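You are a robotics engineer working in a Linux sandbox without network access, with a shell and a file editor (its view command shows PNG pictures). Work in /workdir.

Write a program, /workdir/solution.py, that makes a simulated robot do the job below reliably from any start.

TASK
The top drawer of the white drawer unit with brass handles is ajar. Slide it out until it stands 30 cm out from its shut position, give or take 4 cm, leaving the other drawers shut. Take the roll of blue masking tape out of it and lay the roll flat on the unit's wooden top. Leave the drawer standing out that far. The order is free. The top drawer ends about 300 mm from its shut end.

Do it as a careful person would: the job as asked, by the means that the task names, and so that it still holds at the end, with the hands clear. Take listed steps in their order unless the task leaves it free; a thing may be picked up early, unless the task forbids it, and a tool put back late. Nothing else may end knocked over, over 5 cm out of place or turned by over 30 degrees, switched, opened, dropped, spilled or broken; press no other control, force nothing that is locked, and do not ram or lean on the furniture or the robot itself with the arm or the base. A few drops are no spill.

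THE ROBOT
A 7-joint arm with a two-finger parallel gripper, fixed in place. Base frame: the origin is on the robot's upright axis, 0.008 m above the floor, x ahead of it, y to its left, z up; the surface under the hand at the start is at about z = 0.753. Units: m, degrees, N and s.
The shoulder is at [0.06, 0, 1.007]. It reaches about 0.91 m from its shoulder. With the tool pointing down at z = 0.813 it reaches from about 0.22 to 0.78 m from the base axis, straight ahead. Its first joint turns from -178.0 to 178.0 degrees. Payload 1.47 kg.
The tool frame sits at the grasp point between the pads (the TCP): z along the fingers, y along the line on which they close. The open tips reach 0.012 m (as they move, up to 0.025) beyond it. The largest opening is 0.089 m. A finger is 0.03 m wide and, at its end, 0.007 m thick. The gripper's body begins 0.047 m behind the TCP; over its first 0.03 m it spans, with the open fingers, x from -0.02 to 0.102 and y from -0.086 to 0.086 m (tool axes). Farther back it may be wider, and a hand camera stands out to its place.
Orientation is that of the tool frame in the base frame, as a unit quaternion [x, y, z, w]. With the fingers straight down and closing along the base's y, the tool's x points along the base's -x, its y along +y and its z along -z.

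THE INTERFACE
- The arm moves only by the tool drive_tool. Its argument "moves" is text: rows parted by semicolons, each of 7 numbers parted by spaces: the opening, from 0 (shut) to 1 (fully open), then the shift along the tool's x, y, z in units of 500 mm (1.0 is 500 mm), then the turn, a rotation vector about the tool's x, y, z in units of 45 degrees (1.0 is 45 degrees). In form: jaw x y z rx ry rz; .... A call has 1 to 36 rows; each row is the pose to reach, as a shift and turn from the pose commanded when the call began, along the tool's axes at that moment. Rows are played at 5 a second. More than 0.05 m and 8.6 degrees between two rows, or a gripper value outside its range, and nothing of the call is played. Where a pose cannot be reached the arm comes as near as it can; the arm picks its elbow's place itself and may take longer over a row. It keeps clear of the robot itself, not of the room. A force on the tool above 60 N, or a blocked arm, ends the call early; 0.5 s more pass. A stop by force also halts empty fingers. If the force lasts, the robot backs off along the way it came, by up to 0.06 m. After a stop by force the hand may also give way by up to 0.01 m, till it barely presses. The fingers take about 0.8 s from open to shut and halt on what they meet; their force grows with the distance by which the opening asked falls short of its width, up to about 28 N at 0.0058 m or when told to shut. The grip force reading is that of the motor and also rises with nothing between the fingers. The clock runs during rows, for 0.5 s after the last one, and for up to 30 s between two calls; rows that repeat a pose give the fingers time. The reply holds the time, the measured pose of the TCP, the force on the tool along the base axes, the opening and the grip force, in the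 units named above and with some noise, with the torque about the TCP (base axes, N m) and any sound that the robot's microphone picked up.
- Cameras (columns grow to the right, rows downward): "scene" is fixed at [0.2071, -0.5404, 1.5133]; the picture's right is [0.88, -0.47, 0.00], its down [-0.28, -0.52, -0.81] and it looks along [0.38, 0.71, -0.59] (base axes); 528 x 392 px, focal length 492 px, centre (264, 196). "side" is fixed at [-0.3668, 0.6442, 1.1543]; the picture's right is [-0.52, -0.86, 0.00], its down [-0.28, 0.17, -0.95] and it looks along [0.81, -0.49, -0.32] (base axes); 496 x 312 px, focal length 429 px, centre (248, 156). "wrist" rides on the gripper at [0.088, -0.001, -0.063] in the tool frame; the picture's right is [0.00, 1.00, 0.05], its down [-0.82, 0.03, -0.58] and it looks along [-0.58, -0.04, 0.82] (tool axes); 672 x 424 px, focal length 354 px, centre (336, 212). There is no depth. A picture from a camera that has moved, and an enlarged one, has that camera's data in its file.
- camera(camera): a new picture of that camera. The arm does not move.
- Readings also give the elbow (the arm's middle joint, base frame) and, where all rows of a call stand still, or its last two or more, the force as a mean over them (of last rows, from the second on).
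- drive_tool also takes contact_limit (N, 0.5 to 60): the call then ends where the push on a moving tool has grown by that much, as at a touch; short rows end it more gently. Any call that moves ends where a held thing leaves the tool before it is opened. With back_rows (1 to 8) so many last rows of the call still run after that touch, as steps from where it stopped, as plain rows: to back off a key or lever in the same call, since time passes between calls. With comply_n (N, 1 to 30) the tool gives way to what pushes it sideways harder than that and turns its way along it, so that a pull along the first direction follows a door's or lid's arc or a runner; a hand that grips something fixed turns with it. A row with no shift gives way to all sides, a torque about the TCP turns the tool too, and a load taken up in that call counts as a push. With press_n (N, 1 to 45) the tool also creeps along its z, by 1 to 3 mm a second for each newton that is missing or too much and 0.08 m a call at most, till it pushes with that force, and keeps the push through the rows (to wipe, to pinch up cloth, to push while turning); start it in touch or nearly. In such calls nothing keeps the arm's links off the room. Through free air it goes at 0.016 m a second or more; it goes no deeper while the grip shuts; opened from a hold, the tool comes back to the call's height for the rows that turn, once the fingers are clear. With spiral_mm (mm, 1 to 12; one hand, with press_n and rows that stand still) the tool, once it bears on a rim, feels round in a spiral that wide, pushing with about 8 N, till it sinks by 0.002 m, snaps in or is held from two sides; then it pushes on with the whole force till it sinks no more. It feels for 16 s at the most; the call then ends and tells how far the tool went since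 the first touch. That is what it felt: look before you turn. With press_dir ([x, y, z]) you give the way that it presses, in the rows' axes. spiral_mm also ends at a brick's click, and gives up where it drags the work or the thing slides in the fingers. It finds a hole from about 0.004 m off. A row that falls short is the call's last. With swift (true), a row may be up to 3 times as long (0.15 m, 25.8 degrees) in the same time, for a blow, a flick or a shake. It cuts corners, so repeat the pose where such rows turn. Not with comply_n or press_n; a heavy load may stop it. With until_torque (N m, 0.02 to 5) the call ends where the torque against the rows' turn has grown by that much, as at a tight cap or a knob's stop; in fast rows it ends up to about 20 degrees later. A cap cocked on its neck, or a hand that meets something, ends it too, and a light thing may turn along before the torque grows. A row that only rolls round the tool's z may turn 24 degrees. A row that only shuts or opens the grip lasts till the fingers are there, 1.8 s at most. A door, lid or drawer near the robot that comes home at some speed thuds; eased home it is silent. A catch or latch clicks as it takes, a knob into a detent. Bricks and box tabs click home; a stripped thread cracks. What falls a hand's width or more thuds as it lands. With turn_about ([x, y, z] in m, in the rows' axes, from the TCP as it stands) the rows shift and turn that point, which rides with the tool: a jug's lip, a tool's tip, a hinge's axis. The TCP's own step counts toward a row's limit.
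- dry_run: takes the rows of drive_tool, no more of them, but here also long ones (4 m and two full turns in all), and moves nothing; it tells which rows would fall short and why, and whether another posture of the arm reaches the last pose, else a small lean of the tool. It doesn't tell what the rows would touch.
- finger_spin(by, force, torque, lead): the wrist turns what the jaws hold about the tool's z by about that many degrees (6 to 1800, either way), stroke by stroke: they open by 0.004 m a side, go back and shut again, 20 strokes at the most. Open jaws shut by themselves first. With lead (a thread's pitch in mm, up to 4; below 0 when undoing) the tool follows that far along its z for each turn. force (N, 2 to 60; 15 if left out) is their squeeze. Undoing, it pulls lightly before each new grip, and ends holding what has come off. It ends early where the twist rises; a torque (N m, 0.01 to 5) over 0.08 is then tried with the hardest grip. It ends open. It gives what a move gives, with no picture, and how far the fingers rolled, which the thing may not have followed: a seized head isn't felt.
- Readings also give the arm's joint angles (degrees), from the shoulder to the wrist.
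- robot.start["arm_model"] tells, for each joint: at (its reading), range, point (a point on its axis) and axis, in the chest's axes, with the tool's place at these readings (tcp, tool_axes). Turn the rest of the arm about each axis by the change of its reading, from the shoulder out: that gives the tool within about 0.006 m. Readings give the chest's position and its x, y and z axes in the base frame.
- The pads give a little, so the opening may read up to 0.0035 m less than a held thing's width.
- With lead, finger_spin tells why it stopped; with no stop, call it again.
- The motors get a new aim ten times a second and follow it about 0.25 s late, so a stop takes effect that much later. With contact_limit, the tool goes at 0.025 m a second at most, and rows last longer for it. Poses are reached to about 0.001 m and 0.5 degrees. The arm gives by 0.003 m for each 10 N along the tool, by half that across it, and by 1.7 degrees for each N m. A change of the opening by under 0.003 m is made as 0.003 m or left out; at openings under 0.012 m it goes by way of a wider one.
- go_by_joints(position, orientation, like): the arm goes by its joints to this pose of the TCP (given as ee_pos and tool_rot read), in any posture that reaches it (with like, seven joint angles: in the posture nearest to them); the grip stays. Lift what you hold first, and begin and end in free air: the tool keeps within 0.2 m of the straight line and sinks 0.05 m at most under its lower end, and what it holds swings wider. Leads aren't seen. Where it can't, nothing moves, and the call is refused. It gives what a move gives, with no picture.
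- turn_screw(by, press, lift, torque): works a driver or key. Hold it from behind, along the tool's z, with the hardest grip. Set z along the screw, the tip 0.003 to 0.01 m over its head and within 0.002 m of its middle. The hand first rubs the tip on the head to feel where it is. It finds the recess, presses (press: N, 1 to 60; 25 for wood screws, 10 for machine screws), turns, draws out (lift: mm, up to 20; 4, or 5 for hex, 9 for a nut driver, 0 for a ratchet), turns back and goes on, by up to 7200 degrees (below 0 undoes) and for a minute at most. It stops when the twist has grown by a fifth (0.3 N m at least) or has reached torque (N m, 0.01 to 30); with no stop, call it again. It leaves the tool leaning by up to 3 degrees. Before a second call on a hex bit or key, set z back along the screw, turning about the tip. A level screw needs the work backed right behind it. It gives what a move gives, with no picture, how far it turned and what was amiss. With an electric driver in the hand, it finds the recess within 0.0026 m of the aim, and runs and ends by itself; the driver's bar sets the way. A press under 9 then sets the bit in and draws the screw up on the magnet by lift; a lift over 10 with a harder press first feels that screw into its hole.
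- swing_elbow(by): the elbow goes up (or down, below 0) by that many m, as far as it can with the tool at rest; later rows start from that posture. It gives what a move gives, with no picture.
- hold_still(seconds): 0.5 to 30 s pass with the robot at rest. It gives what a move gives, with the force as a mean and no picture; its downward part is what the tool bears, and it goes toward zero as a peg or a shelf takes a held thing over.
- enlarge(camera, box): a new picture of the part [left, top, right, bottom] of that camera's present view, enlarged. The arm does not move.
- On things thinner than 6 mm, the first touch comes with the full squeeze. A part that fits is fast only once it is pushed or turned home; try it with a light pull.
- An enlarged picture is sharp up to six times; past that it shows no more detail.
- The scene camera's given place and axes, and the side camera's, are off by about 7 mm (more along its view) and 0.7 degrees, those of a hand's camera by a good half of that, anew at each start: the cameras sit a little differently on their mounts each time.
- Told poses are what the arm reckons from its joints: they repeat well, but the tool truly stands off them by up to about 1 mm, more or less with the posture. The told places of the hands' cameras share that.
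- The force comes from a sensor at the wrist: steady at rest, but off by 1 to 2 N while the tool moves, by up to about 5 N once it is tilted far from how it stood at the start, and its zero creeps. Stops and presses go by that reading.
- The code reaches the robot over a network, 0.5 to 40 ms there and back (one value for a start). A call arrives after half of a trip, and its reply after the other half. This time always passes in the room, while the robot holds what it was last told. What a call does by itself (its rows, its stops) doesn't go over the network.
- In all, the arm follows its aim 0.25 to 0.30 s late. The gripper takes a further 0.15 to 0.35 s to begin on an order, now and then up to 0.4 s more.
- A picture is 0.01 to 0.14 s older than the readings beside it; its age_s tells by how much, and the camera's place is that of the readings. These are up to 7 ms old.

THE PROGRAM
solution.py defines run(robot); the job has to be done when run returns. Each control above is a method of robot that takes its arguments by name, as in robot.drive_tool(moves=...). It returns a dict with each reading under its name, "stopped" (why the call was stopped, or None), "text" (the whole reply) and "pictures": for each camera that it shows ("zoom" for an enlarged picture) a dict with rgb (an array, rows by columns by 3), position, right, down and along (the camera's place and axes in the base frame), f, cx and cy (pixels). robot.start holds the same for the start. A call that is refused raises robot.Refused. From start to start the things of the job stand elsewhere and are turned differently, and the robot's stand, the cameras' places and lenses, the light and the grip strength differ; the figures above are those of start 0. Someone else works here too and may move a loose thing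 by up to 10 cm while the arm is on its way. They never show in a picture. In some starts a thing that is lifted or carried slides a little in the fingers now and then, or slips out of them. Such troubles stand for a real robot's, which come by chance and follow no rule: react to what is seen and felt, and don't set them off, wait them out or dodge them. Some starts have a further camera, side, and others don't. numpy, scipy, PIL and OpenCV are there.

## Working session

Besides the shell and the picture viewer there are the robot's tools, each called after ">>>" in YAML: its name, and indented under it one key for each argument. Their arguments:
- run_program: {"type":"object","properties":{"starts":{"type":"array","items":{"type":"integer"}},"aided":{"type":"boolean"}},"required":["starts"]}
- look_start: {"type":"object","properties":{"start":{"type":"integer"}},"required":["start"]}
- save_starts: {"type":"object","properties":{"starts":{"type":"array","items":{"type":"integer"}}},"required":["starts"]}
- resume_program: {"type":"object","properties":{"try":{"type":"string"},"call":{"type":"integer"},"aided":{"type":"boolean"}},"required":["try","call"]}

Start 0 reads:
clock: 0.0
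ee_pos: [0.4563, -0.0763, 1.0322]
tool_rot: [0.0, 1.0, 0.0, -0.001]
force: [0.0, 0.0, 0.0]
torque: [0.0, 0.0, 0.0]
grip_width: 0.0888
finger_force: 0.0
joint angles: [-97.0, -47.3, 61.6, 118.2, 40.2, 89.3, 133.9]
elbow: [0.13, 0.191, 1.2239]
chest position: [-0.0, -0.0001, 1.0072]
chest axes: [[1.0, 0.0001, 0.0], [-0.0001, 1.0, 0.0], [0.0, 0.0, 1.0]]
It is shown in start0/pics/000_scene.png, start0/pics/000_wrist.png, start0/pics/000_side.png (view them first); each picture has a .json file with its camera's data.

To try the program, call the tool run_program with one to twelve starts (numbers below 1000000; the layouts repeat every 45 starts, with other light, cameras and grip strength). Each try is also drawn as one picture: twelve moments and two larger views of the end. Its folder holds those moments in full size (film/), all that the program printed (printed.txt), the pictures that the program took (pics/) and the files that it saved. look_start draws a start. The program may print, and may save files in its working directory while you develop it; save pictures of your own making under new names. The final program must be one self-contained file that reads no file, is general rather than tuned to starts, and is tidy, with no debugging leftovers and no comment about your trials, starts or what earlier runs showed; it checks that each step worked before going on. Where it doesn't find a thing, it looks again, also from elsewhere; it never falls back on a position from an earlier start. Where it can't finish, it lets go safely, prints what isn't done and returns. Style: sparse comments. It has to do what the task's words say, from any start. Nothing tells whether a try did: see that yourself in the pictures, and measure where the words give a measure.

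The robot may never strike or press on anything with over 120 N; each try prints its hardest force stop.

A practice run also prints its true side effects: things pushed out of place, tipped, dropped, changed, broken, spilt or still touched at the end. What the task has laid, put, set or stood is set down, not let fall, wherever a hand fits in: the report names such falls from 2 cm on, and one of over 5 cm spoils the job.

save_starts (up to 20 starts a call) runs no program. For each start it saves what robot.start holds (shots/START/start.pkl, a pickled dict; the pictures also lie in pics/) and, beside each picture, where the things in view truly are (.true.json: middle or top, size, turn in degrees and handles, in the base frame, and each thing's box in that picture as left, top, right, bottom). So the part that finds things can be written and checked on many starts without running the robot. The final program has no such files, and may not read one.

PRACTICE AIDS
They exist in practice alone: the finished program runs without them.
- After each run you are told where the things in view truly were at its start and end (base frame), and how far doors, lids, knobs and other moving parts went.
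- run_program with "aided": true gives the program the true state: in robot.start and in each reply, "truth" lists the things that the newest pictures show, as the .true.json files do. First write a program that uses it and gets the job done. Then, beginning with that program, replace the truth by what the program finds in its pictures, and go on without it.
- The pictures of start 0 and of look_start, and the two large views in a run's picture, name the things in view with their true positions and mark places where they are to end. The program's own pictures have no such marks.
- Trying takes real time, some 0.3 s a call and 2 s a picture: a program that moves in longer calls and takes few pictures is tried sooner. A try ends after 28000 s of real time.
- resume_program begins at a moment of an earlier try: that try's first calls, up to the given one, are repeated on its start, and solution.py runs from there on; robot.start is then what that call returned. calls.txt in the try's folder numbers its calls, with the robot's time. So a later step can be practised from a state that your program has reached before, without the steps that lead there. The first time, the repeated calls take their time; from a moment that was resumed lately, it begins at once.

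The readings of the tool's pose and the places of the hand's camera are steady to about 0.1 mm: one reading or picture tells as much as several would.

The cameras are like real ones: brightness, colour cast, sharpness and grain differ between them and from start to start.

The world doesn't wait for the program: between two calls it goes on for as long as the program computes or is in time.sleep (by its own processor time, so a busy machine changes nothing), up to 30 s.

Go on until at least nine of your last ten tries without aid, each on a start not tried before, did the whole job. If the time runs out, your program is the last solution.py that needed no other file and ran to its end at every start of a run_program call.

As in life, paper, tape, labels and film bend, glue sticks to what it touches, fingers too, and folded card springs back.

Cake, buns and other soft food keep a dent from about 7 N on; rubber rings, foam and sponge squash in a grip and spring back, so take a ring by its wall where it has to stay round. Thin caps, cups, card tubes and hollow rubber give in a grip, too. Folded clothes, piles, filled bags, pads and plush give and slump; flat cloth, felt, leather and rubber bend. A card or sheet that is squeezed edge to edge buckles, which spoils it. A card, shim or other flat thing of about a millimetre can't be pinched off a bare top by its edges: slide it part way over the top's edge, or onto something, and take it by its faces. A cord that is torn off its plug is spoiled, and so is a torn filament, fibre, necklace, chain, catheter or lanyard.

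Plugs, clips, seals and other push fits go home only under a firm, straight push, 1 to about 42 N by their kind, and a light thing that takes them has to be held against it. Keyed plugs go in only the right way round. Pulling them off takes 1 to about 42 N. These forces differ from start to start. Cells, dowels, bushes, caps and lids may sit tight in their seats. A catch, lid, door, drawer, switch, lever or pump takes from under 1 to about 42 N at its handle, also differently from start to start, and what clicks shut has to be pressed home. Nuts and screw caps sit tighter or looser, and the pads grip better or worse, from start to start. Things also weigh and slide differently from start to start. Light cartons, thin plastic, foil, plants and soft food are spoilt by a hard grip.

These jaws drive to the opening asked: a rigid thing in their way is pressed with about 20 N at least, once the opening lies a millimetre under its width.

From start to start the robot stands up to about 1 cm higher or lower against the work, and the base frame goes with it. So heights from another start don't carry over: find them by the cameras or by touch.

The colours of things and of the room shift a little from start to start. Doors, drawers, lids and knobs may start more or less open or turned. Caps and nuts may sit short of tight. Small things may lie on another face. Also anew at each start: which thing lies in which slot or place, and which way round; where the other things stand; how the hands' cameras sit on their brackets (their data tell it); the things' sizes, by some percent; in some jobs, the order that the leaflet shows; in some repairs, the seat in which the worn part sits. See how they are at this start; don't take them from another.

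```bash
cd /workdir; ls -laR . | head -50; cat start0/pics/*.json
```

```text
.:
total 16
drwxr-xr-x  4 agent agent 4096 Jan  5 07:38 .
drwxr-xr-x 22 root  root  4096 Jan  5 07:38 ..
drwxr-xr-x  2 agent agent 4096 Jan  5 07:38 pics
drwxr-xr-x  3 agent agent 4096 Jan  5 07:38 start0

./pics:
total 8
drwxr-xr-x 2 agent agent 4096 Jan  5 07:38 .
drwxr-xr-x 4 agent agent 4096 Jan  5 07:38 ..

./start0:
total 12
drwxr-xr-x 3 agent agent 4096 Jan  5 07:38 .
drwxr-xr-x 4 agent agent 4096 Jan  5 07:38 ..
drwxr-xr-x 2 agent agent 4096 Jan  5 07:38 pics

./start0/pics:
total 932
drwxr-xr-x 2 agent agent   4096 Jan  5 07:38 .
drwxr-xr-x 3 agent agent   4096 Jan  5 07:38 ..
-rw-r--r-- 1 agent agent    197 Jan  1  1970 000_scene.json
-rw-r--r-- 1 agent agent 259818 Jan  1  1970 000_scene.png
-rw-r--r-- 1 agent agent    200 Jan  1  1970 000_side.json
-rw-r--r-- 1 agent agent 222042 Jan  1  1970 000_side.png
-rw-r--r-- 1 agent agent    198 Jan  1  1970 000_wrist.json
-rw-r--r-- 1 agent agent 444048 Jan  1  1970 000_wrist.png
{"position": [0.2071, -0.5404, 1.5133], "right": [0.8824, -0.4705, 0.0], "down": [-0.276, -0.5177, -0.8098], "along": [0.381, 0.7146, -0.5867], "f": 492.3, "cx": 264.0, "cy": 196.0, "age_s": 0.119}{"position": [-0.3668, 0.6442, 1.1543], "right": [-0.5151, -0.8571, 0.0], "down": [-0.2785, 0.1673, -0.9458], "along": [0.8107, -0.4871, -0.3249], "f": 428.6, "cx": 248.0, "cy": 156.0, "age_s": 0.101}{"position": [0.3691, -0.0781, 1.094], "right": [-0.0019, 0.999, -0.0449], "down": [0.8173, 0.0274, 0.5756], "along": [0.5762, -0.0356, -0.8165], "f": 353.6, "cx": 336.0, "cy": 212.0, "age_s": 0.12}
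```

View /workdir/start0/pics/000_scene.png

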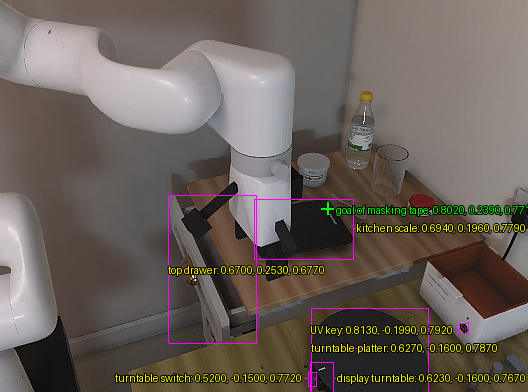

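View /workdir/start0/pics/000_wrist.png

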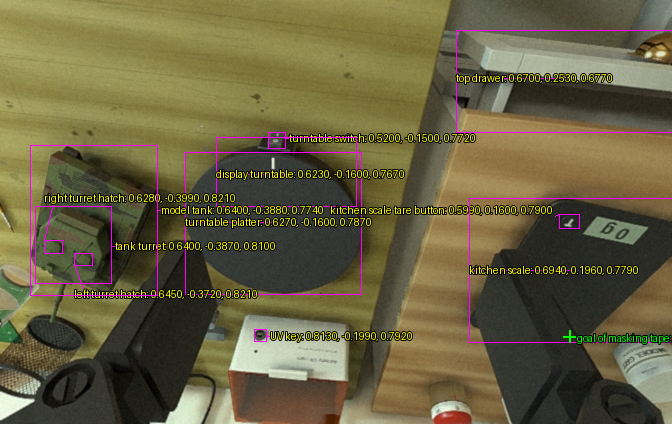

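View /workdir/start0/pics/000_side.png

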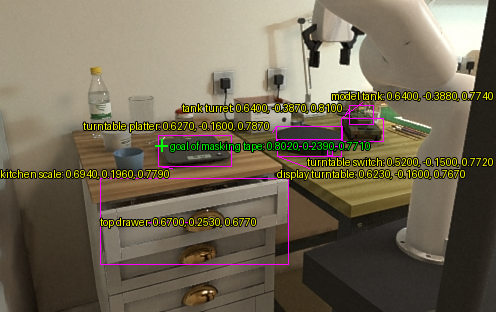

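>>> save_starts:
  starts: [0,1,2,3,4,5,6,7,8,9,10,11,12,13,14,15,16,17,18,19]

```text
shots/0: start.pkl, pics/000_scene.true.json, pics/000_wrist.true.json, pics/000_side.true.json
shots/1: start.pkl, pics/000_scene.true.json, pics/000_wrist.true.json, pics/000_side.true.json
shots/2: start.pkl, pics/000_scene.true.json, pics/000_wrist.true.json, pics/000_side.true.json
shots/3: start.pkl, pics/000_scene.true.json, pics/000_wrist.true.json, pics/000_side.true.json
shots/4: start.pkl, pics/000_scene.true.json, pics/000_wrist.true.json, pics/000_side.true.json
shots/5: start.pkl, pics/000_scene.true.json, pics/000_wrist.true.json, pics/000_side.true.json
shots/6: start.pkl, pics/000_scene.true.json, pics/000_wrist.true.json, pics/000_side.true.json
shots/7: start.pkl, pics/000_scene.true.json, pics/000_wrist.true.json, pics/000_side.true.json
shots/8: start.pkl, pics/000_scene.true.json, pics/000_wrist.true.json, pics/000_side.true.json
shots/9: start.pkl, pics/000_scene.true.json, pics/000_wrist.true.json, pics/000_side.true.json
shots/10: start.pkl, pics/000_scene.true.json, pics/000_wrist.true.json, pics/000_side.true.json
shots/11: start.pkl, pics/000_scene.true.json, pics/000_wrist.true.json, pics/000_side.true.json
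shots/12: start.pkl, pics/000_scene.true.json, pics/000_wrist.true.json, pics/000_side.true.json
shots/13: start.pkl, pics/000_scene.true.json, pics/000_wrist.true.json, pics/000_side.true.json
shots/14: start.pkl, pics/000_scene.true.json, pics/000_wrist.true.json, pics/000_side.true.json
shots/15: start.pkl, pics/000_scene.true.json, pics/000_wrist.true.json, pics/000_side.true.json
shots/16: start.pkl, pics/000_scene.true.json, pics/000_wrist.true.json, pics/000_side.true.json
shots/17: start.pkl, pics/000_scene.true.json, pics/000_wrist.true.json, pics/000_side.true.json
shots/18: start.pkl, pics/000_scene.true.json, pics/000_wrist.true.json, pics/000_side.true.json
shots/19: start.pkl, pics/000_scene.true.json, pics/000_wrist.true.json, pics/000_side.true.json
```

```bash
cd /workdir; ls -R shots | head -30; cat shots/0/pics/*.true.json; nproc; free -g; python3 -V; python3 -c "import cv2,scipy,numpy;print(cv2.__version__,scipy.__version__,numpy.__version__)"; pip list 2>/dev/null
```

```text
shots:
0
1
10
11
12
13
14
15
16
17
18
19
2
3
4
5
6
7
8
9

shots/0:
pics
start.pkl

shots/0/pics:
000_scene.json
000_scene.png
000_scene.true.json
{"time_s": 0.0, "things": [{"name": "top drawer", "centre": [0.67, 0.253, 0.677], "handles": [[0.436, 0.276, 0.688]], "moves": "slides", "axis": [-1.0, 0.1, 0.0], "now": 0.06, "shut_open": [0.0, 0.475], "box": [168, 195, 256, 343]}, {"name": "top of the drawer unit", "top": [0.802, 0.239, 0.771], "size": [0.44, 0.54], "yaw": -96.0}, {"name": "turntable switch", "centre": [0.52, -0.15, 0.772], "handles": [[0.516, -0.149, 0.764]], "moves": "turns", "axis": [-0.1, -1.0, 0.0], "pivot": [0.52, -0.15, 0.771], "now": -7.0, "shut_open": [-7.0, 7.0], "box": [308, 372, 316, 386]}, {"name": "turntable platter", "centre": [0.627, -0.16, 0.787],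 "moves": "turns", "axis": [0.0, 0.0, 1.0], "pivot": [0.627, -0.16, 0.787], "now": 0.0, "shut_open": [0.0, 360.0], "box": [311, 308, 428, 392]}, {"name": "display turntable", "centre": [0.623, -0.16, 0.767], "size": [0.192, 0.2, 0.03], "yaw": -96.0, "tilt": 0, "foot_top_z": [0.752, 0.782], "box": [310, 362, 333, 392]}, {"name": "kitchen scale tare button", "centre": [0.599, 0.16, 0.79], "handles": [[0.599, 0.16, 0.791]], "moves": "slides", "axis": [0.0, 0.0, -1.0], "now": -0.0, "shut_open": [0.0, 0.002]}, {"name": "left turret hatch", "centre": [0.645, -0.372, 0.821], "handles": [[0.652, -0.377, 0.821]], "moves": "turns", "axis": [-0.55, -0.83, 0.0], "pivot": [0.637, -0.367, 0.82], "now": -0.0, "shut_open": [0.0, 110.0]}, {"name": "right turret hatch", "centre": [0.628, -0.399, 0.821], "handles": [[0.635, -0.403, 0.821]], "moves": "turns", "axis": [-0.55, -0.83, 0.0], "pivot": [0.62, -0.393, 0.82], "now": -0.0, "shut_open": [0.0, 110.0]}, {"name": "tank turret", "centre": [0.64, -0.387, 0.81], "handles": [[0.601, -0.362, 0.812]], "moves": "turns", "axis": [0.0, 0.0, 1.0], "pivot": [0.645, -0.391, 0.797], "now": -0.0, "shut_open": [0.0, 90.0]}, {"name": "model tank", "centre": [0.64, -0.388, 0.774], "size": [0.2, 0.097, 0.043], "yaw": -34.0, "tilt": 0, "foot_top_z": [0.752, 0.795]}, {"name": "kitchen scale", "centre": [0.694, 0.196, 0.779], "size": [0.17, 0.22, 0.018], "yaw": -102.0, "tilt": 0, "foot_top_z": [0.77, 0.788], "box": [254, 199, 353, 259]}, {"name": "UV key", "centre": [0.813, -0.199, 0.792], "handles": [[0.811, -0.198, 0.792]], "moves": "slides", "axis": [1.0, -0.1, 0.0], "now": -0.0, "shut_open": [0.0, 0.002], "box": [459, 323, 468, 333]}]}{"time_s": 0.0, "things": [{"name": "top drawer", "centre": [0.67, 0.253, 0.677], "handles": [[0.436, 0.276, 0.688]], "moves":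 "slides", "axis": [-1.0, 0.1, 0.0], "now": 0.06, "shut_open": [0.0, 0.475], "box": [100, 178, 288, 264]}, {"name": "top of the drawer unit", "top": [0.802, 0.239, 0.771], "size": [0.44, 0.54], "yaw": -96.0}, {"name": "turntable switch", "centre": [0.52, -0.15, 0.772], "handles": [[0.516, -0.149, 0.764]], "moves": "turns", "axis": [-0.1, -1.0, 0.0], "pivot": [0.52, -0.15, 0.771], "now": -7.0, "shut_open": [-7.0, 7.0], "box": [327, 146, 332, 155]}, {"name": "turntable platter", "centre": [0.627, -0.16, 0.787], "moves": "turns", "axis": [0.0, 0.0, 1.0], "pivot": [0.627, -0.16, 0.787], "now": 0.0, "shut_open": [0.0, 360.0], "box": [276, 126, 342, 146]}, {"name": "display turntable", "centre": [0.623, -0.16, 0.767], "size": [0.192, 0.2, 0.03], "yaw": -96.0, "tilt": 0, "foot_top_z": [0.752, 0.782], "box": [277, 139, 341, 156]}, {"name": "kitchen scale tare button", "centre": [0.599, 0.16, 0.79], "handles": [[0.599, 0.16, 0.791]], "moves": "slides", "axis": [0.0, 0.0, -1.0], "now": -0.0, "shut_open": [0.0, 0.002]}, {"name": "left turret hatch", "centre": [0.645, -0.372, 0.821], "handles": [[0.652, -0.377, 0.821]], "moves": "turns", "axis": [-0.55, -0.83, 0.0], "pivot": [0.637, -0.367, 0.82], "now": -0.0, "shut_open": [0.0, 110.0]}, {"name": "right turret hatch", "centre": [0.628, -0.399, 0.821], "handles": [[0.635, -0.403, 0.821]], "moves": "turns", "axis": [-0.55, -0.83, 0.0], "pivot": [0.62, -0.393, 0.82], "now": -0.0, "shut_open": [0.0, 110.0]}, {"name": "tank turret", "centre": [0.64, -0.387, 0.81], "handles": [[0.601, -0.362, 0.812]], "moves": "turns", "axis": [0.0, 0.0, 1.0], "pivot": [0.645, -0.391, 0.797], "now": -0.0, "shut_open": [0.0, 90.0], "box": [349, 105, 373, 124]}, {"name": "model tank", "centre": [0.64, -0.388, 0.774], "size": [0.2, 0.097, 0.043], "yaw": -34.0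, "tilt": 0, "foot_top_z": [0.752, 0.795], "box": [341, 118, 383, 141]}, {"name": "kitchen scale", "centre": [0.694, 0.196, 0.779], "size": [0.17, 0.22, 0.018], "yaw": -102.0, "tilt": 0, "foot_top_z": [0.77, 0.788], "box": [158, 135, 231, 166]}, {"name": "UV key", "centre": [0.813, -0.199, 0.792], "handles": [[0.811, -0.198, 0.792]], "moves": "slides", "axis": [1.0, -0.1, 0.0], "now": -0.0, "shut_open": [0.0, 0.002]}]}{"time_s": 0.0, "things": [{"name": "top drawer", "centre": [0.67, 0.253, 0.677], "handles": [[0.436, 0.276, 0.688]], "moves": "slides", "axis": [-1.0, 0.1, 0.0], "now": 0.06, "shut_open": [0.0, 0.475], "box": [456, 30, 672, 132]}, {"name": "top of the drawer unit", "top": [0.802, 0.239, 0.771], "size": [0.44, 0.54], "yaw": -96.0}, {"name": "turntable switch", "centre": [0.52, -0.15, 0.772], "handles": [[0.516, -0.149, 0.764]], "moves": "turns", "axis": [-0.1, -1.0, 0.0], "pivot": [0.52, -0.15, 0.771], "now": -7.0, "shut_open": [-7.0, 7.0], "box": [268, 132, 285, 148]}, {"name": "turntable platter", "centre": [0.627, -0.16, 0.787], "moves": "turns", "axis": [0.0, 0.0, 1.0], "pivot": [0.627, -0.16, 0.787], "now": 0.0, "shut_open": [0.0, 360.0], "box": [185, 152, 361, 294]}, {"name": "display turntable", "centre": [0.623, -0.16, 0.767], "size": [0.192, 0.2, 0.03], "yaw": -96.0, "tilt": 0, "foot_top_z": [0.752, 0.782], "box": [216, 137, 356, 206]}, {"name": "kitchen scale tare button", "centre": [0.599, 0.16, 0.79], "handles": [[0.599, 0.16, 0.791]], "moves": "slides", "axis": [0.0, 0.0, -1.0], "now": -0.0, "shut_open": [0.0, 0.002], "box": [559, 214, 579, 228]}, {"name": "left turret hatch", "centre": [0.645, -0.372, 0.821], "handles": [[0.652, -0.377, 0.821]], "moves": "turns", "axis": [-0.55, -0.83, 0.0], "pivot": [0.637, -0.367, 0.82], "now": -0.0, "shut_open":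 [0.0, 110.0], "box": [74, 253, 92, 265]}, {"name": "right turret hatch", "centre": [0.628, -0.399, 0.821], "handles": [[0.635, -0.403, 0.821]], "moves": "turns", "axis": [-0.55, -0.83, 0.0], "pivot": [0.62, -0.393, 0.82], "now": -0.0, "shut_open": [0.0, 110.0], "box": [44, 240, 62, 253]}, {"name": "tank turret", "centre": [0.64, -0.387, 0.81], "handles": [[0.601, -0.362, 0.812]], "moves": "turns", "axis": [0.0, 0.0, 1.0], "pivot": [0.645, -0.391, 0.797], "now": -0.0, "shut_open": [0.0, 90.0], "box": [35, 206, 111, 283]}, {"name": "model tank", "centre": [0.64, -0.388, 0.774], "size": [0.2, 0.097, 0.043], "yaw": -34.0, "tilt": 0, "foot_top_z": [0.752, 0.795], "box": [30, 145, 157, 295]}, {"name": "kitchen scale", "centre": [0.694, 0.196, 0.779], "size": [0.17, 0.22, 0.018], "yaw": -102.0, "tilt": 0, "foot_top_z": [0.77, 0.788], "box": [469, 198, 672, 342]}, {"name": "UV key", "centre": [0.813, -0.199, 0.792], "handles": [[0.811, -0.198, 0.792]], "moves": "slides", "axis": [1.0, -0.1, 0.0], "now": -0.0, "shut_open": [0.0, 0.002], "box": [254, 329, 266, 341]}]}2
               total        used        free      shared  buff/cache   available
Mem:               3           0           3           0           0           3
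Swap:              0           0           0
Python 3.13.15
4.12.0 1.16.1 2.3.5
```

>>> save_starts:
  starts: [20,21,22,23,24,25,26,27,28,29]

```text
shots/20: start.pkl, pics/000_scene.true.json, pics/000_wrist.true.json, pics/000_side.true.json
shots/21: start.pkl, pics/000_scene.true.json, pics/000_wrist.true.json, pics/000_side.true.json
shots/22: start.pkl, pics/000_scene.true.json, pics/000_wrist.true.json, pics/000_side.true.json
shots/23: start.pkl, pics/000_scene.true.json, pics/000_wrist.true.json, pics/000_side.true.json
shots/24: start.pkl, pics/000_scene.true.json, pics/000_wrist.true.json, pics/000_side.true.json
shots/25: start.pkl, pics/000_scene.true.json, pics/000_wrist.true.json, pics/000_side.true.json
shots/26: start.pkl, pics/000_scene.true.json, pics/000_wrist.true.json, pics/000_side.true.json
shots/27: start.pkl, pics/000_scene.true.json, pics/000_wrist.true.json, pics/000_side.true.json
shots/28: start.pkl, pics/000_scene.true.json, pics/000_wrist.true.json, pics/000_side.true.json
shots/29: start.pkl, pics/000_scene.true.json, pics/000_wrist.true.json, pics/000_side.true.json
```

```bash
cd /workdir; cat > ov.py <<'E'
import json,glob,pickle,numpy as np,os
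from PIL import Image,ImageDraw
ss=sorted(int(s) for s in os.listdir('shots'))
for s in ss:
    d=pickle.load(open(f'shots/{s}/start.pkl','rb'))
    th={}
    for f in glob.glob(f'shots/{s}/pics/*.true.json'):
        for t in json.load(open(f))['things']: th[t['name']]=t
    t=th.get('top drawer',{});u=th.get('top of the drawer unit',{})
    print(s,d['ee_pos'],list(d['pictures']),'H',t.get('handles'),t.get('now'),t.get('shut_open'),u.get('top'),u.get('size'),u.get('yaw'), np.round(d['pictures']['scene']['position'],2))
    print('    ',[(k,v.get('centre')) for k,v in th.items() if 'tape' in k or k=='kitchen scale' or ('drawer' in k and 'top' not in k)])
d=pickle.load(open(f'shots/0/start.pkl','rb'))
for k,v in d.items():
    if k!='pictures': print(k,v)
for k,v in d['pictures']['wrist'].items(): print(k, v if k!='rgb' else v.shape)
for cam in ['scene','wrist','side']:
  for b in range(0,len(ss),12):
    W,H=(528,392) if cam=='scene' else (504,318)
    im=Image.new('RGB',(W*3,H*4))
    for i,s in enumerate(ss[b:b+12]):
        p=f'shots/{s}/pics/000_{cam}.png'
        if os.path.exists(p):
            a=Image.open(p).resize((W,H)); ImageDraw.Draw(a).text((5,5),str(s),fill='red'); im.paste(a,(i%3*W,i//3*H))
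    im.save(f'pics/ov_{cam}_{b//12}.png')
E
python3 ov.py
```

```text
0 [0.4563, -0.0763, 1.0322] ['scene', 'wrist', 'side'] H [[0.436, 0.276, 0.688]] 0.06 [0.0, 0.475] [0.802, 0.239, 0.771] [0.44, 0.54] -96.0 [ 0.21 -0.54  1.51]
     [('kitchen scale', [0.694, 0.196, 0.779])]
1 [0.4542, -0.0898, 1.0268] ['scene', 'wrist', 'side'] H [[0.417, 0.283, 0.701]] 0.06 [0.0, 0.475] [0.784, 0.312, 0.783] [0.44, 0.54] -85.0 [-0.42  0.51  1.19]
     [('masking tape', [0.646, 0.322, 0.689]), ('kitchen scale', [0.649, 0.167, 0.792])]
2 [0.1848, 0.3211, 0.9809] ['scene', 'wrist', 'side'] H [[0.405, 0.358, 0.686]] 0.06 [0.0, 0.475] [0.771, 0.4, 0.768] [0.44, 0.54] -84.0 [ 0.31 -1.08  1.92]
     [('masking tape', [0.569, 0.405, 0.675])]
3 [0.1246, 0.3887, 0.9996] ['scene', 'wrist', 'side'] H [[0.382, 0.331, 0.703]] 0.06 [0.0, 0.475] [0.749, 0.359, 0.785] [0.44, 0.54] -86.0 [ 0.52 -0.4   1.64]
     []
4 [0.2842, 0.3168, 1.0289] ['scene', 'wrist', 'side'] H [[0.402, 0.242, 0.686]] 0.06 [0.0, 0.475] [0.77, 0.235, 0.768] [0.44, 0.54] -91.0 [ 0.44 -0.64  1.44]
     []
5 [0.204, 0.4207, 0.9778] ['scene', 'wrist', 'side'] H [[0.425, 0.212, 0.704]] 0.06 [0.0, 0.475] [0.793, 0.199, 0.786] [0.44, 0.54] -92.0 [ 0.76 -0.53  1.59]
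     []
6 [0.3125, 0.3067, 1.0517] ['scene', 'wrist', 'side'] H [[0.42, 0.261, 0.692]] 0.06 [0.0, 0.475] [0.787, 0.234, 0.774] [0.44, 0.54] -94.0 [ 0.32 -0.73  1.17]
     [('masking tape', [0.537, 0.246, 0.682])]
7 [0.4634, 0.0403, 0.9725] ['scene', 'wrist', 'side'] H [[0.452, -0.17, 0.702]] 0.06 [0.0, 0.475] [0.699, -0.443, 0.784] [0.44, 0.54] -138.0 [-0.34 -0.59  1.39]
     [('masking tape', [0.594, -0.299, 0.69])]
8 [0.1006, 0.396, 1.0086] ['scene', 'wrist', 'side'] H [[0.407, 0.289, 0.686]] 0.06 [0.0, 0.475] [0.775, 0.291, 0.769] [0.44, 0.54] -90.0 [ 0.69 -0.33  1.7 ]
     []
9 [0.4011, 0.1723, 1.0033] ['scene', 'wrist', 'side'] H [[0.436, 0.261, 0.695]] 0.06 [0.0, 0.475] [0.803, 0.236, 0.777] [0.44, 0.54] -94.0 [ 0.74 -0.74  1.84]
     [('kitchen scale', [0.632, 0.197, 0.786])]
10 [0.4329, 0.3128, 1.0584] ['scene', 'wrist', 'side'] H [[0.475, 0.222, 0.692]] 0.06 [0.0, 0.475] [0.843, 0.218, 0.774] [0.44, 0.54] -91.0 [ 0.66 -0.59  1.54]
     [('kitchen scale', [0.667, 0.13, 0.783])]
11 [0.3756, 0.3393, 0.999] ['scene', 'wrist', 'side'] H [[0.47, 0.261, 0.693]] 0.06 [0.0, 0.475] [0.836, 0.229, 0.775] [0.44, 0.54] -95.0 [ 0.74 -0.58  1.48]
     [('kitchen scale', [0.721, 0.161, 0.784])]
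12 [0.519, 0.0093, 0.9758] ['scene', 'wrist', 'side'] H [[0.472, -0.113, 0.689]] 0.06 [0.0, 0.475] [0.712, -0.392, 0.771] [0.44, 0.54] -139.0 [-0.15 -0.68  1.47]
     [('kitchen scale', [0.52, -0.335, 0.78])]
13 [0.4613, 0.0342, 1.0382] ['scene', 'wrist', 'side'] H [[0.461, -0.118, 0.703]] 0.06 [0.0, 0.475] [0.71, -0.388, 0.785] [0.44, 0.54] -137.0 [ 0.19 -0.77  1.69]
     [('kitchen scale', [0.551, -0.316, 0.794])]
14 [0.4001, 0.3536, 1.0404] ['scene', 'wrist', 'side'] H [[0.456, 0.272, 0.692]] 0.06 [0.0, 0.475] [0.823, 0.296, 0.774] [0.44, 0.54] -86.0 [ 0.96 -0.54  1.93]
     []
15 [0.3173, 0.2187, 0.9824] ['scene', 'wrist', 'side'] H [[0.469, 0.283, 0.697]] 0.06 [0.0, 0.475] None None None [ 0.15 -0.67  1.04]
     [('masking tape', [0.635, 0.256, 0.687]), ('kitchen scale', [0.69, 0.238, 0.788])]
16 [0.43, -0.1714, 1.0162] ['scene', 'wrist', 'side'] H [[0.479, 0.235, 0.7]] 0.06 [0.0, 0.475] [0.846, 0.207, 0.782] [0.44, 0.54] -94.0 [ 0.81 -0.59  1.57]
     []
17 [0.4006, -0.134, 1.049] ['scene', 'wrist', 'side'] H [[0.531, -0.115, 0.698]] 0.06 [0.0, 0.475] [0.808, -0.357, 0.781] [0.44, 0.54] -131.0 [-0.35 -1.09  2.11]
     [('kitchen scale', [0.646, -0.294, 0.79])]
18 [0.4573, 0.0691, 1.0201] ['scene', 'wrist', 'side'] H [[0.444, 0.229, 0.696]] 0.06 [0.0, 0.475] [0.81, 0.186, 0.779] [0.44, 0.54] -97.0 [ 0.58 -0.75  1.89]
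     [('kitchen scale', [0.631, 0.124, 0.788])]
19 [0.4485, -0.2865, 1.0256] ['scene', 'wrist', 'side'] H [[0.52, -0.153, 0.702]] 0.06 [0.0, 0.475] [0.765, -0.427, 0.785] [0.44, 0.54] -138.0 [-0.06 -1.09  1.78]
     [('kitchen scale', [0.632, -0.405, 0.794])]
20 [0.4501, 0.2874, 1.0011] ['scene', 'wrist', 'side'] H [[0.429, 0.222, 0.693]] 0.06 [0.0, 0.475] [0.797, 0.208, 0.776] [0.44, 0.54] -92.0 [ 0.43 -0.63  1.48]
     [('kitchen scale', [0.623, 0.097, 0.785])]
21 [0.4592, 0.2727, 1.0136] ['scene', 'wrist', 'side'] H [[0.449, 0.265, 0.706]] 0.06 [0.0, 0.475] [0.816, 0.288, 0.788] [0.44, 0.54] -86.0 [ 0.92 -0.37  1.63]
     [('kitchen scale', [0.688, 0.22, 0.797])]
22 [0.2281, 0.35, 0.9728] ['scene', 'wrist', 'side'] H [[0.476, 0.269, 0.689]] 0.06 [0.0, 0.475] [0.844, 0.261, 0.772] [0.44, 0.54] -91.0 [ 0.91 -0.46  2.02]
     []
23 [0.4218, 0.2985, 0.9835] ['scene', 'wrist', 'side'] H [[0.446, 0.336, 0.692]] 0.06 [0.0, 0.475] [0.814, 0.358, 0.774] [0.44, 0.54] -87.0 [ 0.46 -0.62  1.27]
     [('masking tape', [0.557, 0.355, 0.681]), ('kitchen scale', [0.67, 0.232, 0.783])]
24 [0.4058, 0.0822, 1.028] ['scene', 'wrist', 'side'] H [[0.402, 0.318, 0.687]] 0.06 [0.0, 0.475] [0.768, 0.36, 0.77] [0.44, 0.54] -83.0 [ 0.68 -0.37  1.64]
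     [('kitchen scale', [0.678, 0.236, 0.779])]
25 [0.3944, -0.1431, 1.0498] ['scene', 'wrist', 'side'] H [[0.453, 0.229, 0.698]] 0.06 [0.0, 0.475] [0.819, 0.188, 0.781] [0.44, 0.54] -96.0 [0.01 0.49 1.69]
     [('kitchen scale', [0.663, 0.086, 0.79])]
26 [0.1984, -0.3769, 0.9751] ['scene', 'wrist', 'side'] H [[0.471, -0.131, 0.701]] 0.06 [0.0, 0.475] [0.743, -0.379, 0.783] [0.44, 0.54] -132.0 [0.18 0.46 1.57]
     [('kitchen scale', [0.591, -0.315, 0.792])]
27 [0.2044, 0.468, 0.9703] ['scene', 'wrist', 'side'] H [[0.431, 0.243, 0.686]] 0.06 [0.0, 0.475] [0.799, 0.242, 0.768] [0.44, 0.54] -90.0 [ 0.83 -0.38  1.66]
     []
28 [0.0928, 0.3516, 0.993] ['scene', 'wrist', 'side'] H [[0.403, 0.334, 0.694]] 0.06 [0.0, 0.475] [0.77, 0.368, 0.777] [0.44, 0.54] -85.0 [ 0.76 -0.83  1.59]
     []
29 [0.4582, -0.0655, 1.0013] ['scene', 'wrist', 'side'] H [[0.406, 0.288, 0.696]] 0.06 [0.0, 0.475] [0.774, 0.283, 0.778] [0.44, 0.54] -91.0 [-0.12  0.56  1.63]
     [('kitchen scale', [0.653, 0.237, 0.787])]
stopped None
text clock: 0.0
ee_pos: [0.4563, -0.0763, 1.0322]
tool_rot: [0.0, 1.0, 0.0, -0.001]
force: [0.0, 0.0, 0.0]
torque: [0.0, 0.0, 0.0]
grip_width: 0.0888
finger_force: 0.0
joint angles: [-97.0, -47.3, 61.6, 118.2, 40.2, 89.3, 133.9]
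elbow: [0.13, 0.191, 1.2239]
chest position: [-0.0, -0.0001, 1.0072]
chest axes: [[1.0, 0.0001, 0.0], [-0.0001, 1.0, 0.0], [0.0, 0.0, 1.0]]
clock 0.0
ee_pos [0.4563, -0.0763, 1.0322]
tool_rot [0.0, 1.0, 0.0, -0.001]
force [0.0, 0.0, 0.0]
torque [0.0, 0.0, 0.0]
grip_width 0.0888
finger_force 0.0
joint angles [-97.0, -47.3, 61.6, 118.2, 40.2, 89.3, 133.9]
elbow [0.13, 0.191, 1.2239]
chest position [-0.0, -0.0001, 1.0072]
chest axes [[1.0, 0.0001, 0.0], [-0.0001, 1.0, 0.0], [0.0, 0.0, 1.0]]
arm_model {'at': [-97.01, -47.27, 61.63, 118.17, 40.21, 89.32, 133.92], 'range': [[-175.0, 175.0], [-116.0, 118.0], [-175.0, 175.0], [-3.0, 181.0], [-175.0, 175.0], [-95.0, 178.0], [-175.0, 175.0]], 'point': [[0.06, 0.0, 0.0], [0.06, 0.0, 0.0], [0.0862, 0.2136, 0.1988], [0.13, 0.1912, 0.2171], [0.404, -0.0215, 0.272], [0.404, -0.0215, 0.272], [0.4566, -0.0763, 0.1749]], 'axis': [[0.0, 0.0, 1.0], [0.9925, -0.122, 0.0], [0.0896, 0.729, 0.6786], [0.5444, 0.5347, -0.6463], [0.693, -0.7209, -0.0126], [0.7209, 0.693, -0.0009], [-0.0012, -0.0001, -1.0]], 'slides': [False, False, False, False, False, False, False], 'tcp': [0.4564, -0.0764, 0.0251], 'tool_axes': [[-1.0, 0.0008, 0.0012], [0.0008, 1.0, -0.0001], [-0.0012, -0.0001, -1.0]]}
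position [ 0.3691 -0.0781  1.094 ]
right [-0.0019  0.999  -0.0449]
down [0.8173 0.0274 0.5756]
along [ 0.5762 -0.0356 -0.8165]
f 353.6
cx 336.0
cy 212.0
age_s 0.12
rgb (424, 672, 3)
```

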